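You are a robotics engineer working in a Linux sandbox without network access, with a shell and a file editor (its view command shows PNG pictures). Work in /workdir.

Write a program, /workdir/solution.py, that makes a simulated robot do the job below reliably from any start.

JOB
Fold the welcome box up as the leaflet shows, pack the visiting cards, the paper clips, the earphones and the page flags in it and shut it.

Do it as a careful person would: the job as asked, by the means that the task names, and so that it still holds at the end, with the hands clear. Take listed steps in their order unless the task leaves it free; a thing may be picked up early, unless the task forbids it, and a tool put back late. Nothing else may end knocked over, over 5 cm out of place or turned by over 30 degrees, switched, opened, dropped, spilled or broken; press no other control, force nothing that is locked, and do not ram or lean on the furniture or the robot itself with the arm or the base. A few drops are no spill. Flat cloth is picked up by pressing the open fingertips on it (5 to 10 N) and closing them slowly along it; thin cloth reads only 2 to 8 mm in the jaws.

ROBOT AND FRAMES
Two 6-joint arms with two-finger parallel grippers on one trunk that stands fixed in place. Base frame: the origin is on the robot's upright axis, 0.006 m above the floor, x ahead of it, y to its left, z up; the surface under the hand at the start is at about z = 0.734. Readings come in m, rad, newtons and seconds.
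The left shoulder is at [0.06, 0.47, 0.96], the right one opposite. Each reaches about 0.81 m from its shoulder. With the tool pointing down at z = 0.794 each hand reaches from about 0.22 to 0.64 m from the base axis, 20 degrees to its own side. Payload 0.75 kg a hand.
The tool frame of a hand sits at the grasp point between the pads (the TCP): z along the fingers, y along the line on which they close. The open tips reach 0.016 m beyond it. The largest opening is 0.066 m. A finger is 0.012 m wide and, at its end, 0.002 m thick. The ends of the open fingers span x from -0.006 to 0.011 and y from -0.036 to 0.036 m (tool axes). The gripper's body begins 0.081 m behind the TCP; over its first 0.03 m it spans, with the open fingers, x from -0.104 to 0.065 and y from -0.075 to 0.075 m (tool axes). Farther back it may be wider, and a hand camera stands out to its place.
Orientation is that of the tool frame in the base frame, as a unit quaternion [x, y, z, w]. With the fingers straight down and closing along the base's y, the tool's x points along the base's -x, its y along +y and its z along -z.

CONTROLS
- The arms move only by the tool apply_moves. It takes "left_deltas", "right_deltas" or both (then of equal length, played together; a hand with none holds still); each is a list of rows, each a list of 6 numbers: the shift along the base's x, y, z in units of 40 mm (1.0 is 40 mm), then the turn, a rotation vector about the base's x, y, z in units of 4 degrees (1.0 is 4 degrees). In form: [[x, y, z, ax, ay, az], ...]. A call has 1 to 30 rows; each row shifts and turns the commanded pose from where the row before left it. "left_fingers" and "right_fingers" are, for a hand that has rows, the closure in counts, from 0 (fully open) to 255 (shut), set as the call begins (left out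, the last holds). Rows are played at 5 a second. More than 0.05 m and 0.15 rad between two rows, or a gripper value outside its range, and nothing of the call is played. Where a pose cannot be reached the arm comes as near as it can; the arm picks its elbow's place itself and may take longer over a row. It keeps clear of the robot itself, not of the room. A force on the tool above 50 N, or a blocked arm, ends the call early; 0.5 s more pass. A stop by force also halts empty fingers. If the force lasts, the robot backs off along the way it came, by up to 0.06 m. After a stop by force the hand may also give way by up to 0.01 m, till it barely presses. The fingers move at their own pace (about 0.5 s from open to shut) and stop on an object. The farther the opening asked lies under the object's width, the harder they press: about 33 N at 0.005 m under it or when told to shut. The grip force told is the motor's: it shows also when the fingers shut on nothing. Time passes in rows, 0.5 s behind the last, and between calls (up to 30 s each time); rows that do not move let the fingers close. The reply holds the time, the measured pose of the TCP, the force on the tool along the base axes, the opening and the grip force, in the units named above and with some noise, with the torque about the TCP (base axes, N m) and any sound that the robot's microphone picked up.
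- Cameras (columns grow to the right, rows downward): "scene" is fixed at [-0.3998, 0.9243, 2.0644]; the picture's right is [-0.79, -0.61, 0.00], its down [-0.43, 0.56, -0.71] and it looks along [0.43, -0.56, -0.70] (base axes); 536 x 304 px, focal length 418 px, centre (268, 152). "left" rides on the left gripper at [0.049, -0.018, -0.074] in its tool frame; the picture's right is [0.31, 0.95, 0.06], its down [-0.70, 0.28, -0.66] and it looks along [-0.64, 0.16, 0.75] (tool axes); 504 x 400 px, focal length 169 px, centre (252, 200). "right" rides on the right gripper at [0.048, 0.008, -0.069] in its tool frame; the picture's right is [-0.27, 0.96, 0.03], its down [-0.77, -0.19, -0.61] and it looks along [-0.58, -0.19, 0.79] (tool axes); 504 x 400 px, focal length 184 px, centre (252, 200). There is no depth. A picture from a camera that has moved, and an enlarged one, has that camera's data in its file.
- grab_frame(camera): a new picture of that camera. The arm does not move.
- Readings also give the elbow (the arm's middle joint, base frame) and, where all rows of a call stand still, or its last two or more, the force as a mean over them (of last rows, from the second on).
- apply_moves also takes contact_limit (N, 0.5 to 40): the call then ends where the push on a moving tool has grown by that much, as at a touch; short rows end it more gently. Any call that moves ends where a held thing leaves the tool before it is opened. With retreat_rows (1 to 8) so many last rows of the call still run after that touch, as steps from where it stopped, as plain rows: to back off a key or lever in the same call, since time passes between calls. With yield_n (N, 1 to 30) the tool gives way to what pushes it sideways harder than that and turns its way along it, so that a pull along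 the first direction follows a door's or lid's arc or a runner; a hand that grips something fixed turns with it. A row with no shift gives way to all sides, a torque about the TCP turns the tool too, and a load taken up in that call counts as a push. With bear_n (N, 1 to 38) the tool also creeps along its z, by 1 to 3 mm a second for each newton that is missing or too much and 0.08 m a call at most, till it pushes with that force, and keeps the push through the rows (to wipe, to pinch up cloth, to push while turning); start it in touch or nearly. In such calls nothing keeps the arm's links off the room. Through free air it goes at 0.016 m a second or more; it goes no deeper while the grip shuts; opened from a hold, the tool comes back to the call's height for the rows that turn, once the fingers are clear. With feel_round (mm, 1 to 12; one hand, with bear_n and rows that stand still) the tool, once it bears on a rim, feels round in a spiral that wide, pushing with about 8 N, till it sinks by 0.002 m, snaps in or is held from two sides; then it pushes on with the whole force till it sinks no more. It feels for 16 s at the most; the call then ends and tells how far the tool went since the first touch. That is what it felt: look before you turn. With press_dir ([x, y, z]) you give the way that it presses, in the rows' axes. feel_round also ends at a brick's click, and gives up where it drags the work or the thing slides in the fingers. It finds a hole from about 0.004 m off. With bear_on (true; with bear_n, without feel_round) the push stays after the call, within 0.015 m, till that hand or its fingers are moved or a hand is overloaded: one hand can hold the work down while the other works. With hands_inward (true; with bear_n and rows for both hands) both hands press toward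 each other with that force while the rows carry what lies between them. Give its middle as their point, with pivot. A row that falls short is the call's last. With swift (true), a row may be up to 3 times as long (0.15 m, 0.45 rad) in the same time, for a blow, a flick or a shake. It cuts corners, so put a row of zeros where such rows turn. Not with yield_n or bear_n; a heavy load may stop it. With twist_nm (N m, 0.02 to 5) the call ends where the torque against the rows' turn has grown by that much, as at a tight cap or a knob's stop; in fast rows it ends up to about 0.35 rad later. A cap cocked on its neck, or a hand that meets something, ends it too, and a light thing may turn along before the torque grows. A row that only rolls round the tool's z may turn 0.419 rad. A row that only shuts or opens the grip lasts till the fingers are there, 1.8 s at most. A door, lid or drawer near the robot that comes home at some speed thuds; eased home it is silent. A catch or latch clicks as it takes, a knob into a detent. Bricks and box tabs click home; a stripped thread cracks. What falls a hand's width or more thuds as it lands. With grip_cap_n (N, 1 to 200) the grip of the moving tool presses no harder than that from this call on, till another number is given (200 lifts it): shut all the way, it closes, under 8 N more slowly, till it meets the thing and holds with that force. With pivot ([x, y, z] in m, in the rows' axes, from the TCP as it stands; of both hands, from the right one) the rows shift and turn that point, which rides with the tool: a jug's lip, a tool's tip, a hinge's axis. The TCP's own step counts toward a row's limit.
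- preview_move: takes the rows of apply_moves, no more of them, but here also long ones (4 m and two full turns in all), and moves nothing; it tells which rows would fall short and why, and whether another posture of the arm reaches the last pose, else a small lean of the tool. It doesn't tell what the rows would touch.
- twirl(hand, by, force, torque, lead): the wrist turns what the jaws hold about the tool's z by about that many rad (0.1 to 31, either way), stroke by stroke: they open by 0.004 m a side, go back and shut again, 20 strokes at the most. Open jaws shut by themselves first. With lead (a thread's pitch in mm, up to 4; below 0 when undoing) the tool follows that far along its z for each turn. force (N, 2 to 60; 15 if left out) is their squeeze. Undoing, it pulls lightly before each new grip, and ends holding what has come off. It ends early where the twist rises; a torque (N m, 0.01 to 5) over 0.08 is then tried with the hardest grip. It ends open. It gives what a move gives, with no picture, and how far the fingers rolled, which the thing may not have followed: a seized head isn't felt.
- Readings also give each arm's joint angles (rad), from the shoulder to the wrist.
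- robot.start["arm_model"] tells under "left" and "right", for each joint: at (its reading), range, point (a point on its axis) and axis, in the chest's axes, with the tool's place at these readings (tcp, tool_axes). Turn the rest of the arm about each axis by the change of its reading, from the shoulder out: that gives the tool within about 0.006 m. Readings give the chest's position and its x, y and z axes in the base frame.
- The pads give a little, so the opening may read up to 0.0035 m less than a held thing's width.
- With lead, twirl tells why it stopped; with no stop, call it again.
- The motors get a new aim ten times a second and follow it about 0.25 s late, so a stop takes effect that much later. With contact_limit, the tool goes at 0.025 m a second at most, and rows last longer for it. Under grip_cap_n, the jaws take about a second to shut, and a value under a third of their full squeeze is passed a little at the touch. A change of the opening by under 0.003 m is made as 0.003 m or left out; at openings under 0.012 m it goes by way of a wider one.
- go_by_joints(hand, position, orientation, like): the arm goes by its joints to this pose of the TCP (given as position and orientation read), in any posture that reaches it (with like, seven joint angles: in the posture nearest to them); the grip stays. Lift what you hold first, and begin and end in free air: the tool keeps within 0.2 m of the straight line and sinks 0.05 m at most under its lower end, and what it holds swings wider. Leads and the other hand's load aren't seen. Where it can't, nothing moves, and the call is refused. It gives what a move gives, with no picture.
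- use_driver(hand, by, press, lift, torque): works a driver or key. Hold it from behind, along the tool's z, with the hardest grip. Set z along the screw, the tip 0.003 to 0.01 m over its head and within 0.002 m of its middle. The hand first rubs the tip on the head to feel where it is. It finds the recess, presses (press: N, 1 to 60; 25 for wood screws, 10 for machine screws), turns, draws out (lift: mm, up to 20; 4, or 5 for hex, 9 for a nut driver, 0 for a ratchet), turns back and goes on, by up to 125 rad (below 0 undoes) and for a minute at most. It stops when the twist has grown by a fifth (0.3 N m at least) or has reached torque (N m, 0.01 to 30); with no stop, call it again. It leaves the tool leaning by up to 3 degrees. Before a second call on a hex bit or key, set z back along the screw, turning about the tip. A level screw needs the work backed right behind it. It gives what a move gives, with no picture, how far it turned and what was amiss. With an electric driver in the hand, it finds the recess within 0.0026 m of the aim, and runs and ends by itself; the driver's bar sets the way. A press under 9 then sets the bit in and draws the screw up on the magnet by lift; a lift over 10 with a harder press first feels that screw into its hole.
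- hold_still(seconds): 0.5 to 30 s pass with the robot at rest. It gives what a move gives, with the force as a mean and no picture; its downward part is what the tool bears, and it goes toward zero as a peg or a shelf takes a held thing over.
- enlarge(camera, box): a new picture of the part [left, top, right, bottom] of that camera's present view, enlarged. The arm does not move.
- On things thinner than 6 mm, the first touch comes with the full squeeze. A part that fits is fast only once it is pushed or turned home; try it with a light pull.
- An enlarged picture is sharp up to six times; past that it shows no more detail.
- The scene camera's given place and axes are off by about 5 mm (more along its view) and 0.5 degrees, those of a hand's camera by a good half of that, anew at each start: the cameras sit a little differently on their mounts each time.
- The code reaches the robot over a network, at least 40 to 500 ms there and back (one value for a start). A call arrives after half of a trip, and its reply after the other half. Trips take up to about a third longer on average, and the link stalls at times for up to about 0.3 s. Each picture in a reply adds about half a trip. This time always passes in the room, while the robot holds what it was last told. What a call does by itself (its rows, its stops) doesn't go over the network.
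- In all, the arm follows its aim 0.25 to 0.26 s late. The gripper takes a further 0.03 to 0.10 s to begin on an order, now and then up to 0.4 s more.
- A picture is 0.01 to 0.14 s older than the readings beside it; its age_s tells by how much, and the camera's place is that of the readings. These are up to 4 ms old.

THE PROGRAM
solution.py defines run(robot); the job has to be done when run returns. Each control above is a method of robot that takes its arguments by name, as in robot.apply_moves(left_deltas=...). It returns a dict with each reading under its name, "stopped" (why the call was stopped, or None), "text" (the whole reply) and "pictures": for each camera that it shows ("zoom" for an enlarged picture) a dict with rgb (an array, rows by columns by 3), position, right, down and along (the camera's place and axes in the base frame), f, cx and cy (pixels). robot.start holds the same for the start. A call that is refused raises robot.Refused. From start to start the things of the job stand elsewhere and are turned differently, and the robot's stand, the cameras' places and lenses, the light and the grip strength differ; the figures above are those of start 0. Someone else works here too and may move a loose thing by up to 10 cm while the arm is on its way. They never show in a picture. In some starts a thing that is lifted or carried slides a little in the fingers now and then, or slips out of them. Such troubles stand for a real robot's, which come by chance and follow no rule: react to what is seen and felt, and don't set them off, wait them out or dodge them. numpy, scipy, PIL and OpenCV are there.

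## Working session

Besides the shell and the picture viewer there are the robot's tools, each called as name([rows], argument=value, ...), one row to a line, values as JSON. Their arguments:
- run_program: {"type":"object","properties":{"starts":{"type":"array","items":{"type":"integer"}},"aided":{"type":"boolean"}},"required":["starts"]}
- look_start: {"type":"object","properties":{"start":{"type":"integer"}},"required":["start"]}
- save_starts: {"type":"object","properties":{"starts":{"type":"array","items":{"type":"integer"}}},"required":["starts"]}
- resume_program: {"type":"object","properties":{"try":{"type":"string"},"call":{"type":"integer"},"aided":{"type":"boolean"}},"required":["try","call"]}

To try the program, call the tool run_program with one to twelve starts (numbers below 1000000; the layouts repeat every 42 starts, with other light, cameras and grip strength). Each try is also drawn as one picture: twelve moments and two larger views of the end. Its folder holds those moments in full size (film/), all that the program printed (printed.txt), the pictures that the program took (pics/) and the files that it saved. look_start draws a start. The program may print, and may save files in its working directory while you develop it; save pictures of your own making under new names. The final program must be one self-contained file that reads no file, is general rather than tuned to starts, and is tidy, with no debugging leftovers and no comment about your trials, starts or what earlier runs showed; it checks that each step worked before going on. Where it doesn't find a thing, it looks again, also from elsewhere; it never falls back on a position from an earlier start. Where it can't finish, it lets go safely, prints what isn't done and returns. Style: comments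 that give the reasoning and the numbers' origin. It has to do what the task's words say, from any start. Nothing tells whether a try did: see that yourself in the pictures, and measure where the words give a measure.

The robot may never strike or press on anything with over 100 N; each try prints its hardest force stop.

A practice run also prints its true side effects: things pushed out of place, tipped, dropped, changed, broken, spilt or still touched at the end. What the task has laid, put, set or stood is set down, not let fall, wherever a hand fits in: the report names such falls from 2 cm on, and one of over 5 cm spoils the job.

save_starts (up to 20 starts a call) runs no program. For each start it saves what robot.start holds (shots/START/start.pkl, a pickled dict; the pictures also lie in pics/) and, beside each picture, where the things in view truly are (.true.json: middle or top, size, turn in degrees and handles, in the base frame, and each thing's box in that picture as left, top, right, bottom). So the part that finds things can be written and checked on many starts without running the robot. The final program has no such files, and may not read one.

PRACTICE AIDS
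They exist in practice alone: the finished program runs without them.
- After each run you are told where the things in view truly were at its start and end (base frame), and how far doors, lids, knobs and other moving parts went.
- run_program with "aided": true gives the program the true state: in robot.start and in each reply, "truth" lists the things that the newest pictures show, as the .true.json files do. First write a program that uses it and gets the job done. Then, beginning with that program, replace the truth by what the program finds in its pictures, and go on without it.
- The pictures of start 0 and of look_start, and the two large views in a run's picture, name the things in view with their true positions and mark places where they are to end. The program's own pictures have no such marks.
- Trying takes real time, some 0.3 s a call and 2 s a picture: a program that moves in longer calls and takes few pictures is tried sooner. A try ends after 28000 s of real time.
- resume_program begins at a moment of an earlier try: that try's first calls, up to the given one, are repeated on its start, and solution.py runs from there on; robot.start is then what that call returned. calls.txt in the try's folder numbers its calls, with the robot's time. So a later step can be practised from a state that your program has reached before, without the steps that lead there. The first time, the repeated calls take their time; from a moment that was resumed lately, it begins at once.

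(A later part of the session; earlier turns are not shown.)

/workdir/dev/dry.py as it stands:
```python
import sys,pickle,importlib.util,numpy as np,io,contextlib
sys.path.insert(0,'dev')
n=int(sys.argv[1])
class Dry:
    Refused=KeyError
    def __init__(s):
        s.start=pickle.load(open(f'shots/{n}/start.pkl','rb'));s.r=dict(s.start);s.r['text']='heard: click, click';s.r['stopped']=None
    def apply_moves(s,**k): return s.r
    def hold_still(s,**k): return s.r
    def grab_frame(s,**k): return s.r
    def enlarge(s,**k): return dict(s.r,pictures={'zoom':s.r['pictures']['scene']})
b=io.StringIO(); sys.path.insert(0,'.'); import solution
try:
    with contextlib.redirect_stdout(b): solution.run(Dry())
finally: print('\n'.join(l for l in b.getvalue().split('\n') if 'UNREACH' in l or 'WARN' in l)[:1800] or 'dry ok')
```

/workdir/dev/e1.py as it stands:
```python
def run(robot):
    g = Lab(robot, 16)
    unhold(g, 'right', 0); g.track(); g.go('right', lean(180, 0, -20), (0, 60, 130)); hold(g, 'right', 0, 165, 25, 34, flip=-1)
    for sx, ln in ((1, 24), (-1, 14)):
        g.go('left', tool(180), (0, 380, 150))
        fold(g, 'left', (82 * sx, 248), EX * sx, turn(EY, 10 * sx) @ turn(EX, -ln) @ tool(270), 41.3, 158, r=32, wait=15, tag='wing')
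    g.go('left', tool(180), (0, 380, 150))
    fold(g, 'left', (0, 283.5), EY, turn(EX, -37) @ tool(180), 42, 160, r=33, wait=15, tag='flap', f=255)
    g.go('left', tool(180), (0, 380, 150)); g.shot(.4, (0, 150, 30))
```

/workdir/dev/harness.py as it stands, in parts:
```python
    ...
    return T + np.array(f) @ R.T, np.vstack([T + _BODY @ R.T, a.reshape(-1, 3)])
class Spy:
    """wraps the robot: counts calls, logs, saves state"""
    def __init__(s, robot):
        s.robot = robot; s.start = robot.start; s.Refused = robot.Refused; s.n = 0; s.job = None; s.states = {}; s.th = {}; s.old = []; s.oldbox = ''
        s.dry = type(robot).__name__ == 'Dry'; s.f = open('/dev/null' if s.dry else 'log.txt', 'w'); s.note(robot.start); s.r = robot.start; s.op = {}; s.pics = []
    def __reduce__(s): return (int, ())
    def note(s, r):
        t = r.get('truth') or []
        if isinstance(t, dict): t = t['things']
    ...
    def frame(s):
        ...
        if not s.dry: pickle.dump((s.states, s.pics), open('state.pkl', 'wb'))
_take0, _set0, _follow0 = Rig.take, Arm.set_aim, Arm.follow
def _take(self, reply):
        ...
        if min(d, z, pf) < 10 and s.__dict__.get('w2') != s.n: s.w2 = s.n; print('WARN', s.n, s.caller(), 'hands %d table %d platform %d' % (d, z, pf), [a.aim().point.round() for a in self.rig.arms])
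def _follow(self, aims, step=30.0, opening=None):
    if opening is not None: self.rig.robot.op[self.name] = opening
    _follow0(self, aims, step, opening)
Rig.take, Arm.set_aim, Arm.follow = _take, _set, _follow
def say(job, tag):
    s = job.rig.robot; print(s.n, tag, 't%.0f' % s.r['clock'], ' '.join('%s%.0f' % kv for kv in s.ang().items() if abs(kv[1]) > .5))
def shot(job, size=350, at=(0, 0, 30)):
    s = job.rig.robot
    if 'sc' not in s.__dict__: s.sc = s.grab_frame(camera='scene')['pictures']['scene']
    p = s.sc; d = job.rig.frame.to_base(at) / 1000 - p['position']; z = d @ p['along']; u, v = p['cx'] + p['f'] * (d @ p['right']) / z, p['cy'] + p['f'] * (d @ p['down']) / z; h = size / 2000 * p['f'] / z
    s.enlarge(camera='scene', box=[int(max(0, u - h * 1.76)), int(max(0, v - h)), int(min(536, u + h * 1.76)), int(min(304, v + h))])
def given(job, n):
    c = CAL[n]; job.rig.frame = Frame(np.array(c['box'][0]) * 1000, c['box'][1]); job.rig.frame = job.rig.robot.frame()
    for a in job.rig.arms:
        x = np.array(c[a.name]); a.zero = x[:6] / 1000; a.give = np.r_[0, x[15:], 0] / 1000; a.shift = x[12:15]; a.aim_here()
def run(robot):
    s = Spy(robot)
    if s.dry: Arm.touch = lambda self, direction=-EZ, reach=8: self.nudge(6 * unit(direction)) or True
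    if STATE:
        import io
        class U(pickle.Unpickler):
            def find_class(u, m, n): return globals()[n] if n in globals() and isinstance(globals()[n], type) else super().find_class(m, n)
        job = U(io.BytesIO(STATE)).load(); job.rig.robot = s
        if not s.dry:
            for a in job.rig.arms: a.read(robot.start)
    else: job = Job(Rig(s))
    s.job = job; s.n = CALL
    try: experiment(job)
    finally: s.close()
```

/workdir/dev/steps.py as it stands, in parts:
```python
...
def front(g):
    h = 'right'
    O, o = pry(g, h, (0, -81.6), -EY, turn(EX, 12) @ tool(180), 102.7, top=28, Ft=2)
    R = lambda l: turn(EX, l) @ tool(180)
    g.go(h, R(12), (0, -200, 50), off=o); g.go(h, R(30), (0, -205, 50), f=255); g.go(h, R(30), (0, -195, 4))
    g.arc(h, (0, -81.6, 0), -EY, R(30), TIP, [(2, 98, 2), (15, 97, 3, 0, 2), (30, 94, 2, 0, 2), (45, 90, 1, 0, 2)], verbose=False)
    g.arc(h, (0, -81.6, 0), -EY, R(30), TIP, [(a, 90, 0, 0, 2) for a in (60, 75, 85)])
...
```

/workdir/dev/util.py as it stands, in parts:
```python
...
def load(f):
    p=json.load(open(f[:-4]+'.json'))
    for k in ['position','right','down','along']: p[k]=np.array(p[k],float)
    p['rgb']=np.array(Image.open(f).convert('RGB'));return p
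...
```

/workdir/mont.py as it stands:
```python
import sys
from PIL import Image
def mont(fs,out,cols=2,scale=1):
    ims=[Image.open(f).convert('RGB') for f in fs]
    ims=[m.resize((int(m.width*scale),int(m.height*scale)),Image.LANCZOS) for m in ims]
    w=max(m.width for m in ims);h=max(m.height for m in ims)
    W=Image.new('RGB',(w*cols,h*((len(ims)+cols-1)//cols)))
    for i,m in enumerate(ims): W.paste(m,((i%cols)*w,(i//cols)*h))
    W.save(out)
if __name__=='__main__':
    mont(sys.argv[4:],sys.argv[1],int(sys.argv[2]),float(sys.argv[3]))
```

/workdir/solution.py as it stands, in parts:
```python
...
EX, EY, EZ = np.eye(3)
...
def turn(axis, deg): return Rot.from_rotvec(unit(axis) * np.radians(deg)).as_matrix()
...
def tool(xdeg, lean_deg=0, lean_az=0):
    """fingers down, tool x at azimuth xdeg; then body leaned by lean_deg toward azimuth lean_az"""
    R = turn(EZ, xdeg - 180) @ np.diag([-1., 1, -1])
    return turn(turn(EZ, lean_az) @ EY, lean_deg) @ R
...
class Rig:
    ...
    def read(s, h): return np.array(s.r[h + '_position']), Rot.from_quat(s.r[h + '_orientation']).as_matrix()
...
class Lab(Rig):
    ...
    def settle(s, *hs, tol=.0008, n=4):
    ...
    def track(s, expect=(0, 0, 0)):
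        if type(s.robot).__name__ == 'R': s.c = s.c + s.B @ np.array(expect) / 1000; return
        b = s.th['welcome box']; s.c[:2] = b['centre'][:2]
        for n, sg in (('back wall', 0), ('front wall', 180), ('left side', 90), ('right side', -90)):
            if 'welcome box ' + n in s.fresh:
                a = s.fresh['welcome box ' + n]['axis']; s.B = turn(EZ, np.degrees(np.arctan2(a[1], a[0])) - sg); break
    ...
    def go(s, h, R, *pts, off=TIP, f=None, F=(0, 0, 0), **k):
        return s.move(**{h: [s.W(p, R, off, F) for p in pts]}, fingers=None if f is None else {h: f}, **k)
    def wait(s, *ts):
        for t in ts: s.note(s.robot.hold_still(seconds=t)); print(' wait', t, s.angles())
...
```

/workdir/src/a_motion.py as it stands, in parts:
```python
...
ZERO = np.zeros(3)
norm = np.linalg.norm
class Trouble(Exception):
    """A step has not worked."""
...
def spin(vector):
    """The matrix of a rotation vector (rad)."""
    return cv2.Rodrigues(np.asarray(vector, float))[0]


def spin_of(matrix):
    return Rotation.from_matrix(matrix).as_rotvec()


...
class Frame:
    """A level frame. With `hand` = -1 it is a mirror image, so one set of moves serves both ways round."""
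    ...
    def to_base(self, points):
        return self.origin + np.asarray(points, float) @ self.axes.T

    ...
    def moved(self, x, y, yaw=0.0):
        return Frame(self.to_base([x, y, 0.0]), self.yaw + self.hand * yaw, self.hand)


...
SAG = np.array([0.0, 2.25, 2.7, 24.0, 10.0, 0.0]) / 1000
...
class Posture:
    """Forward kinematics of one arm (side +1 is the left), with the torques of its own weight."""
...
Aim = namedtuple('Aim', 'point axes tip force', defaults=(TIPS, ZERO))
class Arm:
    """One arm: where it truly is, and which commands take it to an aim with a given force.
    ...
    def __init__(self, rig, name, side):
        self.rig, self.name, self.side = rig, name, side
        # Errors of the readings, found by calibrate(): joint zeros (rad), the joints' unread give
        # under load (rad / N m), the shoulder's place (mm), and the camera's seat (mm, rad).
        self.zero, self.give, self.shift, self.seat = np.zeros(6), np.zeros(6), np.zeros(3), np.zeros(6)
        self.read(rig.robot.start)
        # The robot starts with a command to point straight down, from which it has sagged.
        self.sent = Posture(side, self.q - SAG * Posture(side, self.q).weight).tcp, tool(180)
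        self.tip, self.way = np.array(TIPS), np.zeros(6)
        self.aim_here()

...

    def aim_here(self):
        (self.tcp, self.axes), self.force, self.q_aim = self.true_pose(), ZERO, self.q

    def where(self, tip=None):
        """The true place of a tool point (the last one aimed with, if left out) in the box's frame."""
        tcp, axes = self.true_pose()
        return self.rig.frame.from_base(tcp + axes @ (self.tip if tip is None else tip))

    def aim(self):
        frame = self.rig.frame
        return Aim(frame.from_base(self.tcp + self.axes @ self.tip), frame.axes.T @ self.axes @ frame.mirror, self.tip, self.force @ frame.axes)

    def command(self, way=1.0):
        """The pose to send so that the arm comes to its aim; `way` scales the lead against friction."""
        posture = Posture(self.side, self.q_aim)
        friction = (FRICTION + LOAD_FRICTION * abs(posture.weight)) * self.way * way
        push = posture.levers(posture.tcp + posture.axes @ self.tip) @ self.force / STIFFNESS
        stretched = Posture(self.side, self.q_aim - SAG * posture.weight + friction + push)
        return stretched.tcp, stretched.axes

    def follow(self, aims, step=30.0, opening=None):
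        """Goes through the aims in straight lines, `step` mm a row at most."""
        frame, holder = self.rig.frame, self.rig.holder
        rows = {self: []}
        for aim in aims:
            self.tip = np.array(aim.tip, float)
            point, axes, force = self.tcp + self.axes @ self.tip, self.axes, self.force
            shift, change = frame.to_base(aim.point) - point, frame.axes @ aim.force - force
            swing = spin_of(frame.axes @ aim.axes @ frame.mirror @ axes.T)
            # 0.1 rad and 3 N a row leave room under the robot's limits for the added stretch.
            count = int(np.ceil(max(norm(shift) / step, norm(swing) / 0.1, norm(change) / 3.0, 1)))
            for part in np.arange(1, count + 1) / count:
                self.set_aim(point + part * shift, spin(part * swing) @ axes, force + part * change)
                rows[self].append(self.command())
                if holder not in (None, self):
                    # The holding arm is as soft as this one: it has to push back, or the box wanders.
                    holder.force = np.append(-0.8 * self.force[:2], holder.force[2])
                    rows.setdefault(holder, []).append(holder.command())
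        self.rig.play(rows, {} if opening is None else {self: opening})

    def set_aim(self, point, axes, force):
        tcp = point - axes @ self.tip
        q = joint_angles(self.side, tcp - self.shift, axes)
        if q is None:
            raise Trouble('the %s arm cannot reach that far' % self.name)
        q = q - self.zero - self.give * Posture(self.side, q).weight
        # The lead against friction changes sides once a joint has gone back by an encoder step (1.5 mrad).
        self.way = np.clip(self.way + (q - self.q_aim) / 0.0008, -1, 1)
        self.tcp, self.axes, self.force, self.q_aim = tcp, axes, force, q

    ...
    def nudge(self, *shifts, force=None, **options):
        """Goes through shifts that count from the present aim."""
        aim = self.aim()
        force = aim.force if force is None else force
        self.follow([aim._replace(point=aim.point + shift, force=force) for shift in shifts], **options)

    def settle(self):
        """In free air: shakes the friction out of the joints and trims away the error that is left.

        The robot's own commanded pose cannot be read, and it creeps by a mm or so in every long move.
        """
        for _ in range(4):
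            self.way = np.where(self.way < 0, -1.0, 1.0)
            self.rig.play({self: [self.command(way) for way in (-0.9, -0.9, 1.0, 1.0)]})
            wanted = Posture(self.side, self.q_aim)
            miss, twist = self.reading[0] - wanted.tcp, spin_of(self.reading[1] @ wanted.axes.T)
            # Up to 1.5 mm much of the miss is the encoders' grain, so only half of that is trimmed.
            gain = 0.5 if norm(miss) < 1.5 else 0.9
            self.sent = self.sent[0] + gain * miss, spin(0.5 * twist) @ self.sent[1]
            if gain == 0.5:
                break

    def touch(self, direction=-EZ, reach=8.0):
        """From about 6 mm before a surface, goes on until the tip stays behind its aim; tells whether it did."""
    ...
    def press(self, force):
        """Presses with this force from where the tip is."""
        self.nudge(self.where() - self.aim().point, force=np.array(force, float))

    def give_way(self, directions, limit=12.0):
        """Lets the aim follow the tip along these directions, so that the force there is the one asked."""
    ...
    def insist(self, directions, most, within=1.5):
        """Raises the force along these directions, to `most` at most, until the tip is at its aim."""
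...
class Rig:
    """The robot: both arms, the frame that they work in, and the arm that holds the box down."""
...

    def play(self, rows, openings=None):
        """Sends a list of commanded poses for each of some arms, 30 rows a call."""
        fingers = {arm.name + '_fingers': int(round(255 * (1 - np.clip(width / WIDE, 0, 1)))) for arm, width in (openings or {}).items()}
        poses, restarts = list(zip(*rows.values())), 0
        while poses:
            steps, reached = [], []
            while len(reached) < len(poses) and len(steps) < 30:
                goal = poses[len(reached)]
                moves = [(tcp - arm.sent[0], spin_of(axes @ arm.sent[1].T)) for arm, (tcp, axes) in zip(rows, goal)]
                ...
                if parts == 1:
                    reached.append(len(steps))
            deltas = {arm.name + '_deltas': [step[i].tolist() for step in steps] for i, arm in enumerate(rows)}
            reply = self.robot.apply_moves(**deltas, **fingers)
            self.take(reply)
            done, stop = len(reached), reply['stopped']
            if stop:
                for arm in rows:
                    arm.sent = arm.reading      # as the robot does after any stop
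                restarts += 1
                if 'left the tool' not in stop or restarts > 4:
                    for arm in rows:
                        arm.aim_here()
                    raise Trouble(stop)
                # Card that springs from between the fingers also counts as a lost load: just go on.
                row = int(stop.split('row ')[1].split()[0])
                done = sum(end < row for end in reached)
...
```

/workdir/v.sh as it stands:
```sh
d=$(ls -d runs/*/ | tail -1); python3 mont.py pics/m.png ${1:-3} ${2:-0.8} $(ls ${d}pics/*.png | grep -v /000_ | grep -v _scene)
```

```bash
cd /workdir && cat > src/c_fold.py <<'P'


# ======================================================================== folding
# The box's frame: origin on the table under the middle of the base, +y toward the lid, +x away from the robot.

# A flat panel: a point under its hinge, the way from there to its free edge, and how far that is.
Panel = namedtuple('Panel', 'hinge out length')


def low_corner(axes, across=0.0):
    """The corner of a fingertip (12 mm wide) that is nearest the table."""
    return TIPS[0] + (6.0 if axes[2, 0] < 0 else -6.0), across, TIPS[2]


def sweep(arm, panel, axes, tip, stations, step=5.0):
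    """Takes the tip round a hinge; a station is (angle, radius, force toward the hinge, force onward)."""
    aims = []
    for angle, radius, inward, onward in stations:
        spoke, ahead = cos(angle) * panel.out + sin(angle) * EZ, cos(angle) * EZ - sin(angle) * panel.out
        aims.append(Aim(panel.hinge + radius * spoke, axes, tip, onward * ahead - inward * spoke))
    arm.follow(aims, step)
    return ahead


class Job:
    def __init__(self, rig):
        self.rig = rig
        self.back, self.front = rig.arms

    def hold(self, arm, y, newtons, lean, opening=WIDE, flipped=False):
        """Holds the card down at (0, y), with the hand leaning toward its own side, out of the other's way."""
        side = 1 if arm is self.back else -1
        axes = tool(90 * (-side if flipped else side), 0, lean * side)
        arm.go(axes, (0, y, 100), (0, y, 9), tip=low_corner(axes), opening=opening)
        arm.settle()
        if not arm.touch():
            raise Trouble('no card under the holding hand')
        arm.press(-newtons * EZ)
        arm.give_way([EZ])
        self.rig.holder = arm
        self.track()

    def let_go(self, arm, away=100):
        self.rig.holder = None
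        arm.nudge(ZERO, 90 * EZ, 110 * EZ + away * (EY if arm is self.back else -EY), force=ZERO)

    def pry(self, arm, panel, axes, top=32, lift=4):
        """Bends a flat panel up a little, so that a fingertip fits under its edge.

        No tip slides under 3 mm card. But a pad pressed on the card's edge takes it along by friction,
        and a crease bent by 30 degrees keeps about 10.
        """
        tip = low_corner(axes, WIDE / 2 * np.sign(axes[:, 1] @ panel.out))
        # The tip has to land close by: it sticks on the table, and over a long slide it jumps the edge.
        for gap in (3.0, 5.0, 1.5, 3.0, 7.0):
            spot = panel.hinge + (panel.length + gap) * panel.out
            arm.go(axes, spot + 70 * EZ, spot + 6 * EZ, tip=tip, opening=WIDE)
            arm.settle()
            arm.touch()
            arm.press(-4 * EZ)
            arm.nudge(-2 * panel.out, force=-4 * EZ - 8 * panel.out)
            arm.give_way([panel.out])
            arm.nudge(ZERO, force=-1.5 * EZ - 8 * panel.out)
            arm.give_way([panel.out])
            felt = panel._replace(hinge=arm.where() - panel.length * panel.out)
            if abs((felt.hinge - panel.hinge) @ panel.out) < 6:
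                ahead = sweep(arm, felt, axes, tip, [(10, panel.length, 8, lift), (top, panel.length, 8, lift + 1)], 4)
                # A tip that has slipped off has nothing left to push on and flies toward the hinge.
                if arm.insist([ahead], 12, within=2.5) and abs(norm(arm.where() - felt.hinge) - panel.length) < 6:
                    sweep(arm, felt, axes, tip, [(top - 5, panel.length + 8, 0, 0), (4, panel.length + 8, 0, 0)])
                    return felt, tip
            arm.press(ZERO)
            arm.nudge(10 * EZ, 40 * EZ + 10 * panel.out)
            self.track()
        raise Trouble('a panel would not come off the table')

    def fold(self, arm, panel, axes, over):
        """Folds a flat panel to `over` degrees and holds it there; the crease keeps about 0.62 of that."""
        felt, tip = self.pry(arm, panel, axes)
        arm.settle()
        edge, radius = panel.length, panel.length - 10
        under = [(4, edge - 5, 3, 0), (15, edge - 5, 5, 3), (30, edge - 7, 4, 4), (45, radius, 1, 4)]
        sweep(arm, felt, axes, tip, under, 4)
        ahead = sweep(arm, felt, axes, tip, [(angle, radius, 0, 3) for angle in [*np.arange(60, over - 5, 15), over]])
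        arm.insist([ahead], 10)
        self.rig.wait(15)       # the crease goes on setting for about that long
        sweep(arm, felt, axes, tip, [(over - 20, radius + 4, 0, 0), (110, edge, 0, 0), (80, edge + 8, 0, 0)], 10)
        arm.go(axes, felt.hinge + 15 * panel.out + 90 * EZ, tip=tip)
        self.track()

    def grip_wall(self):
        """The front hand takes the tray by its double wall."""
        arm = self.front
        arm.go(tool(180, -8), (0, -78, 110), (0, -78, 60), opening=36)
        arm.settle()
        arm.go(tool(180, -8), (0, -78, 22), step=10)
        arm.nudge(ZERO, ZERO, ZERO, opening=5)

    def tilt_tray(self, *angles):
        """Rocks the gripped tray on its front bottom edge, which lifts the lid off the table."""
        edge = np.array([0.0, -83.0, 0.0])
        self.front.follow([Aim(edge + turn(EX, angle) @ [0, 5, 22], turn(EX, angle) @ tool(180, -8)) for angle in angles], 5)

    def slide_tray(self, y):
        self.front.nudge(y * EY, step=10)
        self.rig.frame = self.rig.frame.moved(0, y)
        self.track()

    def release_wall(self):
        self.rig.holder = None
        self.front.nudge(ZERO, ZERO, force=ZERO, opening=36)
        self.front.nudge(90 * EZ)

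    def raise_lid(self):
        arm, wall = self.back, Panel(np.array([0.0, 81.5, 1.5]), EY, 49.1)
        self.tilt_tray(10, 20, 28)
        arm.go(tool(90, 0, 72), (0, 350, 130), (0, 340, 82), (0, 235, 82), opening=0)
        arm.go(tool(90, 0, 72), (0, 220, 110), step=10)
        self.tilt_tray(20, 10, 0)
        self.front.nudge(ZERO, force=-5 * EZ)
        self.rig.holder = self.front
        sweep(arm, wall, tool(90, 0, 65), TIPS, [(50, 165, 0, 0), (65, 150, 0, 0), (75, 120, 0, 0)], 12)
        sweep(arm, wall, tool(90, 0, 58), TIPS, [(45, 110, 0, 0), (35, 60, 0, 0)], 12)
        ahead = sweep(arm, wall, tool(90, 0, 55), TIPS, [(45, 44, 0, 0), (65, 42, 0, 3), (85, 42, 0, 6)])
        arm.insist([ahead], 12)
        self.rig.wait(10)
        sweep(arm, wall, tool(90, 0, 55), TIPS, [(60, 50, 0, 0), (35, 80, 0, 0), (35, 200, 0, 0)], 15)

    def lay_lid(self):
        arm, wall = self.back, Panel(np.array([0.0, 81.5, 1.5]), EY, 49.1)
        arm.go(tool(90, 0, 30), (0, 300, 180))
        arm.go(tool(90), (0, 260, 270), (0, 85, 270), (0, 85, 195))
        sweep(arm, wall, tool(90), TIPS, [(angle, 190, 0, 0) for angle in range(75, 0, -10)] + [(1, 190, 0, -3)], 15)
        self.rig.wait(15)
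        arm.go(tool(90), (0, 270, 150))

    def fold_lid_panels(self):
        self.front.go(tool(180, 0, -20), (0, 60, 150))
        self.hold(self.front, 165, 25, 34, flipped=True)
        for side, lean in ((1, 24), (-1, 12)):
            self.back.go(tool(180), (0, 380, 150))
            self.fold(self.back, Panel(np.array([82.0 * side, 248, 0]), side * EX, 41.3), tool(270, 10 * side, lean), 158)
        self.back.go(tool(180), (0, 380, 150))
        self.fold(self.back, Panel(np.array([0, 283.5, 0]), EY, 42), tool(180, 0, 14), 160)
        self.back.go(tool(180), (0, 380, 150))
P
cat >> dev/harness.py <<'P'
def _track(job): job.rig.frame = job.rig.robot.frame()
Job.track = _track
P
cat > mk.sh <<'E'
# usage: mk.sh start [run call]   builds solution.py from src + harness + dev/e1.py
python3 - "$@" <<'P'
import sys,pickle,glob
a=sys.argv
st=pickle.load(open(glob.glob('runs/%s_start%s/state.pkl'%(a[2],a[1]))[0],'rb'))[0][int(a[3])] if len(a)>2 else None
open('solution.py','w').write(''.join(open(f).read() for f in sorted(glob.glob('src/*.py')))+'STATE=%r\nCALL=%d\n'%(st,int(a[3]) if st else 0)+open('dev/harness.py').read()+open('dev/e1.py').read())
P
python3 dev/dry.py $1 2>&1 | tail -n 8 | cut -c1-200
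E
cat > l.sh <<'E'
# usage: l.sh from to [run]   lines of the newest log
d=${3:+runs/$3/}; d=${d:-$(ls -d runs/*/ | tail -n 1)}; awk -v a=$1 -v b=$2 '$1>=a && $1<=b' ${d}log.txt | cut -c1-170
E
python3 - <<'P'
import pickle,numpy as np
s=pickle.loads(pickle.load(open('/workdir/runs/029_start16/state.pkl','rb'))[0][168])
open('/workdir/dev/e1.py','w').write('''def experiment(job):
    given(job, 16); job.rig.robot.n = 168
    job.rig.frame = Frame(%r, 3); job.track()
    for a, (p, R) in zip(job.rig.arms, %r): a.sent = np.array(p) * 1000, np.array(R)
    job.grip_wall(); job.raise_lid(); say(job, 'raised'); shot(job, 450, (0, 80, 80))
    job.lay_lid(); say(job, 'laid'); job.slide_tray(-105); job.release_wall()
    job.fold_lid_panels(); say(job, 'panels'); shot(job, 400, (0, 150, 30))
'''%((s['c']*1000).tolist(),[(s['cmd'][h][0].tolist(),s['cmd'][h][1].tolist()) for h in('left','right')]))
P
sh mk.sh 16
```

```text
WARN 224 fold_lid_panels.fold hands 8 table 34 platform 87 [array([-56., 248.,  16.]), array([  0., 165.,   3.])]
WARN 226 fold_lid_panels.fold hands 9 table 34 platform 88 [array([-55., 248.,  18.]), array([  0., 165.,   3.])]
WARN 239 fold_lid_panels.fold hands 9 table 34 platform 136 [array([ -0., 265.,  25.]), array([  0., 165.,   3.])]
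WARN 241 fold_lid_panels.fold hands 2 table 34 platform 136 [array([ -0., 256.,  17.]), array([  0., 165.,   3.])]
```

```bash
cd /workdir && sed -i 's/self.hold(self.front, 165, 25, 34, flipped=True)/self.hold(self.front, 156, 28, 35, flipped=True)/' src/c_fold.py && sh mk.sh 16
```

```text
WARN 239 fold_lid_panels.fold hands 8 table 31 platform 137 [array([ -0., 256.,  13.]), array([  0., 156.,   3.])]
WARN 241 fold_lid_panels.fold hands 9 table 31 platform 137 [array([ -0., 256.,  17.]), array([  0., 156.,   3.])]
```

resume_program(try="029_start16", call=168, aided=true)

```text
start 16: the program crashed; ended at 317 s after 0 calls; force stops 0; side effects: none; picture: runs/033_start16/film.png
truly, at the start (base frame, m): welcome box middle [0.366, -0.017, 0.749], turned -2.0 degrees; visiting cards middle [0.567, 0.383, 0.758], turned -18.0 degrees; welcome box inside top [0.366, -0.015, 0.751], turned -2.0 degrees; paper clips middle [0.58, -0.365, 0.757], turned 79.0 degrees; earphones middle [0.421, -0.372, 0.759], turned 132.0 degrees; page flags middle [0.61, 0.256, 0.756], turned 101.0 degrees; welcome box back wall middle [0.371, 0.089, 0.749], turned to -0.0 degrees (shut 90.0, open 0.0); welcome box left back ear middle [0.26, 0.093, 0.749], turned to 0.0 degrees (shut 90.0, open 0.0); welcome box lid middle [0.375, 0.19, 0.749], turned to 0.0 degrees (shut 90.0, open 0.0); welcome box left lid wing middle [0.274, 0.197, 0.749], turned to 0.0 degrees (shut 90.0, open 0.0); welcome box left side middle [0.255, -0.013, 0.749], turned to 0.0 degrees (shut 90.0, open 0.0); welcome box right back ear middle [0.482, 0.084, 0.749], turned to 0.0 degrees (shut 90.0, open 0.0); welcome box right lid wing middle [0.476, 0.189, 0.749], turned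 to 0.0 degrees (shut 90.0, open 0.0); welcome box lid flap middle [0.379, 0.286, 0.749], turned to 0.0 degrees (shut 90.0, open 0.0); welcome box inner wall middle [0.36, -0.179, 0.749], turned to 0.0 degrees (shut 90.0, open 0.0); welcome box wall top middle [0.361, -0.151, 0.749], turned to -0.0 degrees (shut 90.0, open 0.0)
truly, at the end (base frame, m): welcome box middle [0.398, 0.007, 0.749], turned 3.0 degrees; visiting cards middle [0.567, 0.383, 0.758], turned -18.0 degrees; welcome box inside top [0.398, 0.008, 0.751], turned 3.0 degrees; paper clips middle [0.58, -0.365, 0.757], turned 79.0 degrees; earphones middle [0.421, -0.372, 0.759], turned 132.0 degrees; page flags middle [0.61, 0.256, 0.756], turned 101.0 degrees; welcome box wall top middle [0.401, -0.072, 0.799], turned to 85.6 degrees (shut 90.0, open 0.0); welcome box front wall middle [0.401, -0.075, 0.774], turned to 89.4 degrees (shut 90.0, open 0.0); welcome box inner wall middle [0.401, -0.068, 0.775], turned to 93.6 degrees (shut 90.0, open 0.0); welcome box lid middle [0.389, 0.214, 0.749], turned to 0.0 degrees (shut 90.0, open 0.0); welcome box right side middle [0.483, 0.01, 0.774], turned to 91.6 degrees (shut 90.0, open 0.0); welcome box left side middle [0.312, 0.003, 0.774], turned to 91.6 degrees (shut 90.0, open 0.0); welcome box lid flap middle [0.384, 0.31, 0.749], turned to 0.0 degrees (shut 90.0, open 0.0); welcome box left lid wing middle [0.288, 0.212, 0.749], turned to 0.0 degrees (shut 90.0, open 0.0); welcome box right lid wing middle [0.489, 0.221, 0.749], turned to 0.0 degrees (shut 90.0, open 0.0); welcome box back wall middle [0.393, 0.113, 0.749], turned to -0.0 degrees (shut 90.0, open 0.0)
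truly, parts that move: welcome box back wall turns from 90 (shut) to 0 (open) degrees: -0 at the start, -0 to -0 on the way, -0 at the end; welcome box left back ear turns from 90 (shut) to 0 (open) degrees: 0 at the start, 0 to 100.8 on the way, 100.7 at the end; welcome box lid turns from 90 (shut) to 0 (open) degrees: 0 at the start, 0 to 0 on the way, 0 at the end; welcome box left lid wing turns from 90 (shut) to 0 (open) degrees: 0 at the start, 0 to 0 on the way, 0 at the end; welcome box left side turns from 90 (shut) to 0 (open) degrees: 0 at the start, 0 to 91.6 on the way, 91.6 at the end; welcome box right back ear turns from 90 (shut) to 0 (open) degrees: 0 at the start, 0 to 96.4 on the way, 96.3 at the end; welcome box right lid wing turns from 90 (shut) to 0 (open) degrees: 0 at the start, 0 to 0 on the way, 0 at the end; welcome box lid flap turns from 90 (shut) to 0 (open) degrees: 0 at the start, 0 to 0 on the way, 0 at the end
Traceback (most recent call last):
  File "solution.py", line 591, in run
    try: experiment(job)
         ~~~~~~~~~~^^^^^
  File "solution.py", line 599, in experiment
    job.grip_wall(); job.raise_lid(); say(job, 'raised'); shot(job, 450, (0, 80, 80))
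    ~~~~~~~~~~~~~^^
  File "solution.py", line 423, in grip_wall
    arm.go(tool(180, -8), (0, -78, 110), (0, -78, 60), opening=36)
    ~~~~~~^^^^^^^^^^^^^^^^^^^^^^^^^^^^^^^^^^^^^^^^^^^^^^^^^^^^^^^^
  File "solution.py", line 211, in go
    self.follow([Aim(point, axes, tip, force) for point in points], **options)
    ~~~~~~~~~~~^^^^^^^^^^^^^^^^^^^^^^^^^^^^^^^^^^^^^^^^^^^^^^^^^^^^^^^^^^^^^^^
  File "solution.py", line 566, in _follow
    _follow0(self, aims, step, opening)
    ~~~~~~~~^^^^^^^^^^^^^^^^^^^^^^^^^^^
  File "solution.py", line 198, in follow
    self.rig.play(rows, {} if opening is None else {self: opening})
    ~~~~~~~~~~~~~^^^^^^^^^^^^^^^^^^^^^^^^^^^^^^^^^^^^^^^^^^^^^^^^^^
  File "solution.py", line 315, in play
    reply = self.robot.apply_moves(**deltas, **fingers)
  File "solution.py", line 527, in call
    if s.job is not None and not s.dry: s.states[s.n] = pickle.dumps(s.job)
                                                        ~~~~~~~~~~~~^^^^^^^
_pickle.PicklingError: Can't pickle <class '<run_path>.Job'>: import of module '<run_path>' failed

During handling of the above exception, another exception occurred:

Traceback (most recent call last):
  File "solution.py", line 592, in run
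    finally: s.close()
             ~~~~~~~^^
  File "solution.py", line 543, in close
    s.states[s.n] = pickle.dumps(s.job); s.f.close()
                    ~~~~~~~~~~~~^^^^^^^
_pickle.PicklingError: Can't pickle <class '<run_path>.Job'>: import of module '<run_path>' failed
```

```bash
cd /workdir && sed -n '160,172p' runs/029_start16/calls.txt | tr '\n' ';'; python3 - <<'P'
s=open('dev/harness.py').read()
s=s.replace("pickle.dumps(s.job)","freeze(s.job)").replace("    def __reduce__(s): return (int, ())\n","")
s=s.replace("class Spy:","""import io
class _P(pickle.Pickler):
    def persistent_id(p, o): return 'spy' if type(o) is Spy else o.__name__ if isinstance(o, type) and globals().get(o.__name__) is o else None
def freeze(o):
    b = io.BytesIO(); _P(b).dump(o); return b.getvalue()
class Spy:""")
s=s.replace("        import io\n","").replace("def find_class(u, m, n): return globals()[n] if n in globals() and isinstance(globals()[n], type) else super().find_class(m, n)","def persistent_load(u, n): return s if n == 'spy' else globals()[n]")
open('dev/harness.py','w').write(s)
import pickle
S=pickle.load(open('/workdir/runs/029_start16/state.pkl','rb'))[0]
for n in (167,168,169): print(n,[pickle.loads(S[n])['cmd'][h][0].round(3) for h in ('left','right')])
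P
```

```text
160 296.6 s apply_moves;161 297.4 s apply_moves;162 298.2 s apply_moves;163 299.0 s apply_moves;164 300.2 s apply_moves;165 302.2 s apply_moves;166 310.8 s hold_still;167 313.6 s apply_moves;168 317.4 s apply_moves;169 320.2 s apply_moves;170 321.6 s apply_moves;171 322.8 s apply_moves;172 326.6 s apply_moves;167 [array([0.389, 0.037, 0.771]), array([ 0.405, -0.091,  0.889])]
168 [array([0.377, 0.252, 0.906]), array([ 0.405, -0.091,  0.889])]
169 [array([0.377, 0.252, 0.906]), array([0.393, 0.017, 0.785])]
```

```bash
cd /workdir && sh mk.sh 16
```

```text
WARN 239 fold_lid_panels.fold hands 8 table 31 platform 137 [array([ -0., 256.,  13.]), array([  0., 156.,   3.])]
WARN 241 fold_lid_panels.fold hands 9 table 31 platform 137 [array([ -0., 256.,  17.]), array([  0., 156.,   3.])]
```

resume_program(try="029_start16", call=168, aided=true)

```text
start 16: the program ran to its end; ended at 564 s after 101 calls; force stops 0; side effects: welcome lid is still touched; picture: runs/034_start16/film.png
truly, at the start (base frame, m): welcome box middle [0.366, -0.017, 0.749], turned -2.0 degrees; visiting cards middle [0.567, 0.383, 0.758], turned -18.0 degrees; welcome box inside top [0.366, -0.015, 0.751], turned -2.0 degrees; paper clips middle [0.58, -0.365, 0.757], turned 79.0 degrees; earphones middle [0.421, -0.372, 0.759], turned 132.0 degrees; page flags middle [0.61, 0.256, 0.756], turned 101.0 degrees; welcome box back wall middle [0.371, 0.089, 0.749], turned to -0.0 degrees (shut 90.0, open 0.0); welcome box left back ear middle [0.26, 0.093, 0.749], turned to 0.0 degrees (shut 90.0, open 0.0); welcome box lid middle [0.375, 0.19, 0.749], turned to 0.0 degrees (shut 90.0, open 0.0); welcome box left lid wing middle [0.274, 0.197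, 0.749], turned to 0.0 degrees (shut 90.0, open 0.0); welcome box left side middle [0.255, -0.013, 0.749], turned to 0.0 degrees (shut 90.0, open 0.0); welcome box right back ear middle [0.482, 0.084, 0.749], turned to 0.0 degrees (shut 90.0, open 0.0); welcome box right lid wing middle [0.476, 0.189, 0.749], turned to 0.0 degrees (shut 90.0, open 0.0); welcome box lid flap middle [0.379, 0.286, 0.749], turned to 0.0 degrees (shut 90.0, open 0.0); welcome box inner wall middle [0.36, -0.179, 0.749], turned to 0.0 degrees (shut 90.0, open 0.0); welcome box wall top middle [0.361, -0.151, 0.749], turned to -0.0 degrees (shut 90.0, open 0.0)
truly, at the end (base frame, m): welcome box middle [0.401, -0.097, 0.749], turned 5.0 degrees; visiting cards middle [0.567, 0.383, 0.758], turned -18.0 degrees; welcome box inside top [0.401, -0.096, 0.751], turned 5.0 degrees; paper clips middle [0.58, -0.365, 0.757], turned 79.0 degrees; earphones middle [0.421, -0.372, 0.759], turned 132.0 degrees; page flags middle [0.61, 0.256, 0.756], turned 101.0 degrees; welcome box back wall middle [0.392, 0.008, 0.749], turned to 0.0 degrees (shut 90.0, open 0.0); welcome box lid middle [0.384, 0.109, 0.749], turned to 0.1 degrees (shut 90.0, open 0.0); welcome box right back ear middle [0.454, -0.006, 0.774], turned to 71.0 degrees (shut 90.0, open 0.0); welcome box left back ear middle [0.333, -0.016, 0.774], turned to 71.8 degrees (shut 90.0, open 0.0); welcome box right lid wing middle [0.463, 0.119, 0.768], turned to 95.9 degrees (shut 90.0, open 0.0); welcome box left lid wing middle [0.304, 0.106, 0.768], turned to 96.9 degrees (shut 90.0, open 0.0); welcome box lid flap middle [0.378, 0.182, 0.769], turned to 99.7 degrees (shut 90.0, open 0.0); welcome box right side middle [0.487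, -0.09, 0.774], turned to 88.9 degrees (shut 90.0, open 0.0); welcome box left side middle [0.314, -0.104, 0.774], turned to 88.9 degrees (shut 90.0, open 0.0); welcome box inner wall middle [0.407, -0.172, 0.775], turned to 94.6 degrees (shut 90.0, open 0.0)
truly, parts that move: welcome box back wall turns from 90 (shut) to 0 (open) degrees: -0 at the start, -2.4 to 15.8 on the way, 0 at the end; welcome box left back ear turns from 90 (shut) to 0 (open) degrees: 0 at the start, 0 to 77.2 on the way, 71.8 at the end; welcome box lid turns from 90 (shut) to 0 (open) degrees: 0 at the start, -3.1 to 124.3 on the way, 0.1 at the end; welcome box left lid wing turns from 90 (shut) to 0 (open) degrees: 0 at the start, 0 to 161.5 on the way, 96.9 at the end; welcome box left side turns from 90 (shut) to 0 (open) degrees: 0 at the start, 0 to 91.6 on the way, 88.9 at the end; welcome box right back ear turns from 90 (shut) to 0 (open) degrees: 0 at the start, 0 to 77.2 on the way, 71 at the end; welcome box right lid wing turns from 90 (shut) to 0 (open) degrees: 0 at the start, 0 to 159.9 on the way, 95.9 at the end; welcome box lid flap turns from 90 (shut) to 0 (open) degrees: 0 at the start, -10.7 to 165.9 on the way, 99.7 at the end
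185 raised t360 LS89 RS89 LB72 RB77 FW90 WT85 IW95 BW16 LID67 FL-1
192 laid t389 LS89 RS89 LB72 RB71 FW90 WT85 IW95 LID10 FL-1
268 panels t564 LS89 RS89 LB72 RB71 FW89 WT84 IW95 LW97 RW96 FL100
```

```bash
cd /workdir && sh l.sh 168 226; sh v.sh 2 1
```

```text
169 experiment.grip_wall R 3,-73,72.2 e3,5,12 F0,-1,-2 w36.0 LS92 RS92 LB72 RB71 FW89 WT86 IW94 box0,0,0 
170 grip_wall.settle R 4,-73,71.4 e4,5,11 F-1,-1,-2  
171 grip_wall.settle R 1,-78,60.8 e1,0,1 F-1,-1,-3  
172 experiment.grip_wall R 0,-79,21.7 e0,-1,-0 F1,2,-2  
173 experiment.grip_wall R 0,-79,20.9 e0,-1,-1 F0,0,-1 w8.4 FW90 IW95 box0,-1,0 
174 raise_lid.tilt_tray R -1,-90,19.9 e-1,-1,-2 F-5,-5,5 WT85 LID-3 box0,-10,0 tilt27 
175 experiment.raise_lid L 3,230,93.5 e3,-5,12 F4,-1,-3 w0.0 BW-2 LID-2 
176 experiment.raise_lid L 5,216,121.6 e5,-4,12 F-5,-1,5 LID-1 
177 raise_lid.tilt_tray R 2,-80,22.8 e2,-2,1 F5,8,-2 LS90 RS90 WT88 IW92 BW8 LID40 FL1 box2,0,0 tilt3 
178 experiment.raise_lid R 2,-81,21.4 e2,-3,-1 f0,0,-5 F5,7,-7 LID41 box2,-1,0 tilt3 
179 experiment.raise_lid L 3,110,127.5 e3,-3,10 F5,-4,-3 RB72 IW93 LID91 box2,-1,0 tilt2 
180 experiment.raise_lid L 5,130,45.8 e5,0,10 F4,-6,-4 RB71 WT87 LID85 box2,-1,0 tilt1 
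181 experiment.raise_lid L 7,88,53.4 e7,3,10 f0,-6,1 F7,-15,-4 LB76 RB76 WT86 IW95 BW12 LID124 box3,-2,-1 
182 raise_lid.insist L 7,88,53.3 e7,3,10 f0,-9,1 F5,-17,-4 WT85 
183 raise_lid.insist L 8,87,54.8 e8,2,11 f0,-12,1 F5,-19,-4 LS89 IW96 BW15 LID123 box4,-1,0 
184 experiment.raise_lid LB77 RB77 BW16 LID122 FL-11 
185 experiment.raise_lid L 5,242,127.9 e5,-3,12 F-5,1,4 RS89 LB72 IW95 LID67 FL-1 box1,3,1 
186 experiment.shot grab_frame scene
187 experiment.shot enlarge scene
188 experiment.lay_lid L 3,295,190.5 e3,-5,11 F0,0,4 RB71 BW3 
189 experiment.lay_lid L 3,82,203.3 e3,-3,8 F-3,3,-2  
190 experiment.lay_lid L 3,270,14.0 e3,-2,9 f0,0,-3 F-1,2,-2 LID5 
191 experiment.lay_lid  
192 experiment.lay_lid L 3,267,159.9 e3,-3,10 F0,0,3 LID10 
193 experiment.slide_tray R -1,-182,21.6 e-1,1,-0 f0,0,-5 F-5,-5,1 LID11 box-3,-103,1 
194 experiment.release_wall R 2,-83,21.2 e0,-3,-1 F-4,-3,3 w35.6 FW89 WT84 box0,0,1 
195 experiment.release_wall R 4,-81,112.3 e1,-1,0 F0,0,3  
196 experiment.fold_lid_panels R -1,60,150.3 e-1,0,0 F6,6,-0  
197 fold_lid_panels.hold R -1,157,9.8 e-1,1,1 F6,6,-3 w65.6  
198 hold.settle R 0,157,9.8 e0,1,1 F5,5,-3  
199 hold.settle R 0,156,7.8 e0,0,-1 F5,6,-2  
200 hold.touch R 1,157,3.6 e1,1,4 F4,4,-4 LID7 
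201 hold.press R -4,153,-0.4 e-5,-4,-4 f0,0,-28 F-3,-3,-15  box0,-4,1 
202 hold.give_way R -4,153,-0.4 e-4,-4,-0 f0,0,-28 F9,12,-31  
203 experiment.fold_lid_panels L 4,376,160.8 e4,-4,11 F-5,4,0  box0,0,0 
204 fold.pry L 129,245,18.5 e2,-3,12 F-1,0,-2 w66.0  
205 pry.settle L 128,244,16.5 e2,-4,11 F-1,1,-2  
206 pry.settle L 126,247,7.8 e0,-1,2 F-1,1,-3  
207 pry.settle L 124,249,3.6 e-2,1,-2 F3,-1,-2  
208 pry.settle L 128,248,7.1 e1,0,1 F-1,1,-2  
209 pry.touch L 130,248,-1.0 e4,0,2 F1,0,-2  
210 pry.touch L 130,248,-1.6 e4,0,3 F5,-4,-6  
211 pry.press L 130,248,-1.6 e0,0,0 f0,0,-4 F7,-4,-5  
212 fold.pry L 123,249,-1.6 e-5,1,0 f-8,0,-4 F-14,3,2  box0,1,0 
213 pry.give_way L 122,250,-1.4 e-1,3,0 f-8,0,-4 F-20,7,4  box1,2,1 
214 pry.give_way L 122,251,-0.4 e0,4,1 f-8,0,-4 F-20,6,3 RW1 box2,2,1 
215 fold.pry L 121,251,-0.0 e0,4,2 f-8,0,-2 F-19,5,4 RW2 
216 fold.pry L 111,252,25.6 e-4,1,4 f-9,0,0 F-15,3,2 RW42 
217 pry.insist L 111,252,26.1 e-4,1,4 f-8,0,-3 F-13,2,-1  
218 pry.insist L 111,252,25.8 e-4,1,4 f-6,0,-5 F-13,3,-1  
219 pry.insist L 113,252,24.4 e-3,1,3 f-5,0,-8 F-12,4,-1 RW40 box2,3,1 
220 pry.insist L 112,252,24.4 e-3,1,3 f-3,0,-10 F-6,0,-3 RW39 
221 pry.insist L 114,252,23.5 e-2,0,2 f-1,0,-13 F-6,2,-3 RW37 
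222 fold.pry L 129,250,3.6 e0,-1,0 F7,-4,-2 RW20 
223 fold.settle L 131,250,4.5 e2,-1,1 F4,-2,-2  
224 fold.settle L 130,252,2.0 e1,1,-1 F4,-2,-0  
225 fold.settle L 129,251,4.3 e0,-1,1 F8,-4,-2  
226 fold_lid_panels.fold L 100,249,25.3 e-2,-2,3 f-4,0,2 F-12,4,4 RW61 
```

View /workdir/pics/m.png

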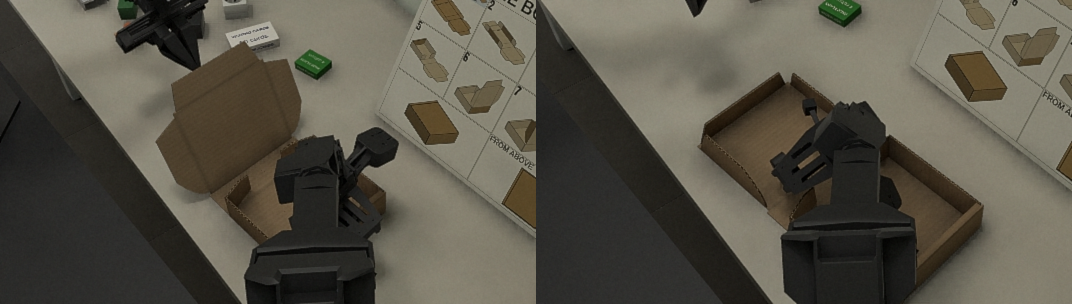

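```bash
cd /workdir && python3 - <<'P'
s=open('src/a_motion.py').read()
a=s.index("    def follow(self, aims"); b=s.index("    def set_aim")
s=s[:a]+'''    def follow(self, aims, step=30.0, opening=None):
        self.rig.follow({self: aims}, step, {} if opening is None else {self: opening})

    def leg(self, aim, step):
        """The straight way to an aim: how many rows it needs, and a function that aims at a part of it."""
        frame, self.tip = self.rig.frame, np.array(aim.tip, float)
        point, axes, force = self.tcp + self.axes @ self.tip, self.axes, self.force
        shift, change = frame.to_base(aim.point) - point, frame.axes @ aim.force - force
        swing = spin_of(frame.axes @ aim.axes @ frame.mirror @ axes.T)
        # 0.1 rad and 3 N a row leave room under the robot's limits for the added stretch.
        rows = int(np.ceil(max(norm(shift) / step, norm(swing) / 0.1, norm(change) / 3.0, 1)))
        return rows, lambda part: self.set_aim(point + part * shift, spin(part * swing) @ axes, force + part * change)

'''+s[b:]
s=s.replace('''    def play(self, rows''','''    def follow(self, paths, step=30.0, openings=None):
        """Takes some arms through equally many aims each, together, `step` mm a row at most."""
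        rows = {arm: [] for arm in [*paths, self.holder] if arm}
        for aims in zip(*paths.values()):
            legs = [arm.leg(aim, step) for arm, aim in zip(paths, aims)]
            count = max(length for length, _ in legs)
            for part in np.arange(1, count + 1) / count:
                for _, aim_at in legs:
                    aim_at(part)
                if self.holder and self.holder not in paths:
                    # The holding arm is as soft as the pushing one: it has to push back, or the box wanders.
                    self.holder.force = np.append(-0.8 * next(iter(paths)).force[:2], self.holder.force[2])
                for arm in rows:
                    rows[arm].append(arm.command())
        self.play(rows, openings)

    def play(self, rows''')
s=s.replace('''        # The robot starts with a command to point straight down, from which it has sagged.
        self.sent = Posture(side, self.q - SAG * Posture(side, self.q).weight).tcp, tool(180)
''','''        self.sent = self.resting_command()[0], tool(180)     # it starts with a command to point straight down
''').replace('''    def aim_here(self):''','''    def resting_command(self):
        """The command under which the arm stays where it is, as at the start and after a stop."""
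        posture = Posture(self.side, self.q - SAG * Posture(self.side, self.q).weight)
        return posture.tcp, posture.axes

    def aim_here(self):''').replace("arm.sent = arm.reading      # as the robot does after any stop","arm.sent = arm.resting_command()")
s=s.replace('''            # Up to 1.5 mm much of the miss is the encoders' grain, so only half of that is trimmed.
            gain = 0.5 if norm(miss) < 1.5 else 0.9
''','''            # About 1 mm of a miss is the grain of encoders and motors, so small misses are trimmed by half only.
            gain = 0.5 if norm(miss) < 4 else 0.9
''').replace("            if gain == 0.5:","            if norm(miss) < 2:")
open('src/a_motion.py','w').write(s)
s=open('dev/harness.py').read()
s=s.replace("Arm.set_aim, Arm.follow","Arm.set_aim, Rig.follow").replace('''def _follow(self, aims, step=30.0, opening=None):
    if opening is not None: self.rig.robot.op[self.name] = opening
    _follow0(self, aims, step, opening)''','''def _follow(self, paths, step=30.0, openings=None):
    for a, w in (openings or {}).items(): self.robot.op[a.name] = w
    _follow0(self, paths, step, openings)''')
open('dev/harness.py','w').write(s)
s=open('src/c_fold.py').read()
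s=s.replace("if arm.insist([ahead], 12, within=2.5) and abs(","there = (arm.aim().point - arm.where()) @ ahead < 2.5 or arm.insist([ahead], 12, within=2.5)\n                if there and abs(")
a=s.index("    def tilt_tray"); b=s.index("    def slide_tray")
s=s[:a]+s[b:]
a=s.index("    def raise_lid"); b=s.index("    def lay_lid")
s=s[:a]+'''    def raise_lid(self):
        """The front hand rocks the gripped tray forward, so that a finger of the other gets under the back wall."""
        arm, edge = self.back, np.array([0.0, -83.0, 0.0])

        def rocked(tilt):
            return Aim(edge + turn(EX, tilt) @ [0, 5, GRIP], turn(EX, tilt) @ tool(180, -8))

        def behind(tilt, angle, radius, lean, push=0):
            hinge, spoke = edge + turn(EX, tilt) @ [0, 164.5, 1.5], turn(EX, angle)
            return Aim(hinge + spoke @ [0, radius, -3], tool(90, 0, lean), force=push * spoke @ EZ)

        self.front.follow([rocked(tilt) for tilt in (10, 20, 28)], 5)
        arm.go(tool(90, 0, 72), (0, 350, 150), (0, 320, 85), opening=0)
        arm.settle()
        arm.follow([behind(27, 8, 130, 72), behind(27, 20, 40, 72)], 12)
        stations = ((27, 38, 70, 1), (20, 52, 66, 3), (12, 66, 62, 4), (5, 78, 58, 5), (0, 90, 55, 7))
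        self.rig.follow({self.front: [rocked(s[0]) for s in stations],
                         arm: [behind(tilt, angle, 38, lean, push) for tilt, angle, lean, push in stations]}, 4)
        self.front.nudge(ZERO, force=-5 * EZ)
        self.rig.holder = self.front
        self.track()
        arm.follow([behind(0, 90, 38, 55, 8)])
        arm.insist([-EY], 14)
        self.rig.wait(15)
        arm.follow([behind(0, 60, 42, 55), behind(0, 30, 80, 55), behind(0, 25, 260, 55)], 15)

'''+s[b:]
s=s.replace("(0, -78, 22), step=10)","(0, -78, GRIP), step=10)").replace("opening=5)","opening=3)").replace("class Job:","GRIP = 15\n\n\nclass Job:")
s+='''
    def shut(self, *angles):
        arm = self.back
        for angle in angles:
            lower = np.array([0, 83.0, 38.0])
            span = np.array([0, 81.5, 50.6]) + turn(EX, angle) @ [0, 1.5, 48] - lower
            arm.go(tool(180, 0, np.degrees(np.arctan2(span[2], -span[1]))), lower, tip=(2, norm(span) / 2, 16), force=-9 * EY, step=4, opening=norm(span))
            arm.insist([EY, EZ], 14, within=2)
'''
open('src/c_fold.py','w').write(s)
P
cat > dev/e1.py <<'P'
def experiment(job):
    job.let_go(job.front, 60); job.front.go(tool(180, 0, -20), (0, 30, 150)); job.track()
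    job.grip_wall(); job.slide_tray(100); job.raise_lid(); job.release_wall(); say(job, 'raised'); job.track()
    R, L = job.front, job.back
    R.go(tool(270, 0, -40), (0, -120, 100), (0, -95, 28), tip=(-4, 0, 16), opening=66); R.settle(); R.go(tool(270, 0, -40), (0, -83.5, 28), tip=(-4, 0, 16), step=3); job.rig.holder = R
    shot(job, 350, (0, 50, 70)); job.track()
    L.go(tool(180, 0, 60), (0, 320, 120), (0, 200, 42), (0, 125, 38), tip=(2, 30, 16), opening=60); L.settle()
    job.shut(30, 42, 54, 66, 74); say(job, 'half'); shot(job, 250, (0, 0, 50)); job.shut(82, 90, 94); say(job, 'shut'); shot(job, 250, (0, 0, 50))
P
sh mk.sh 16 034 269
```

```text
dry ok
```

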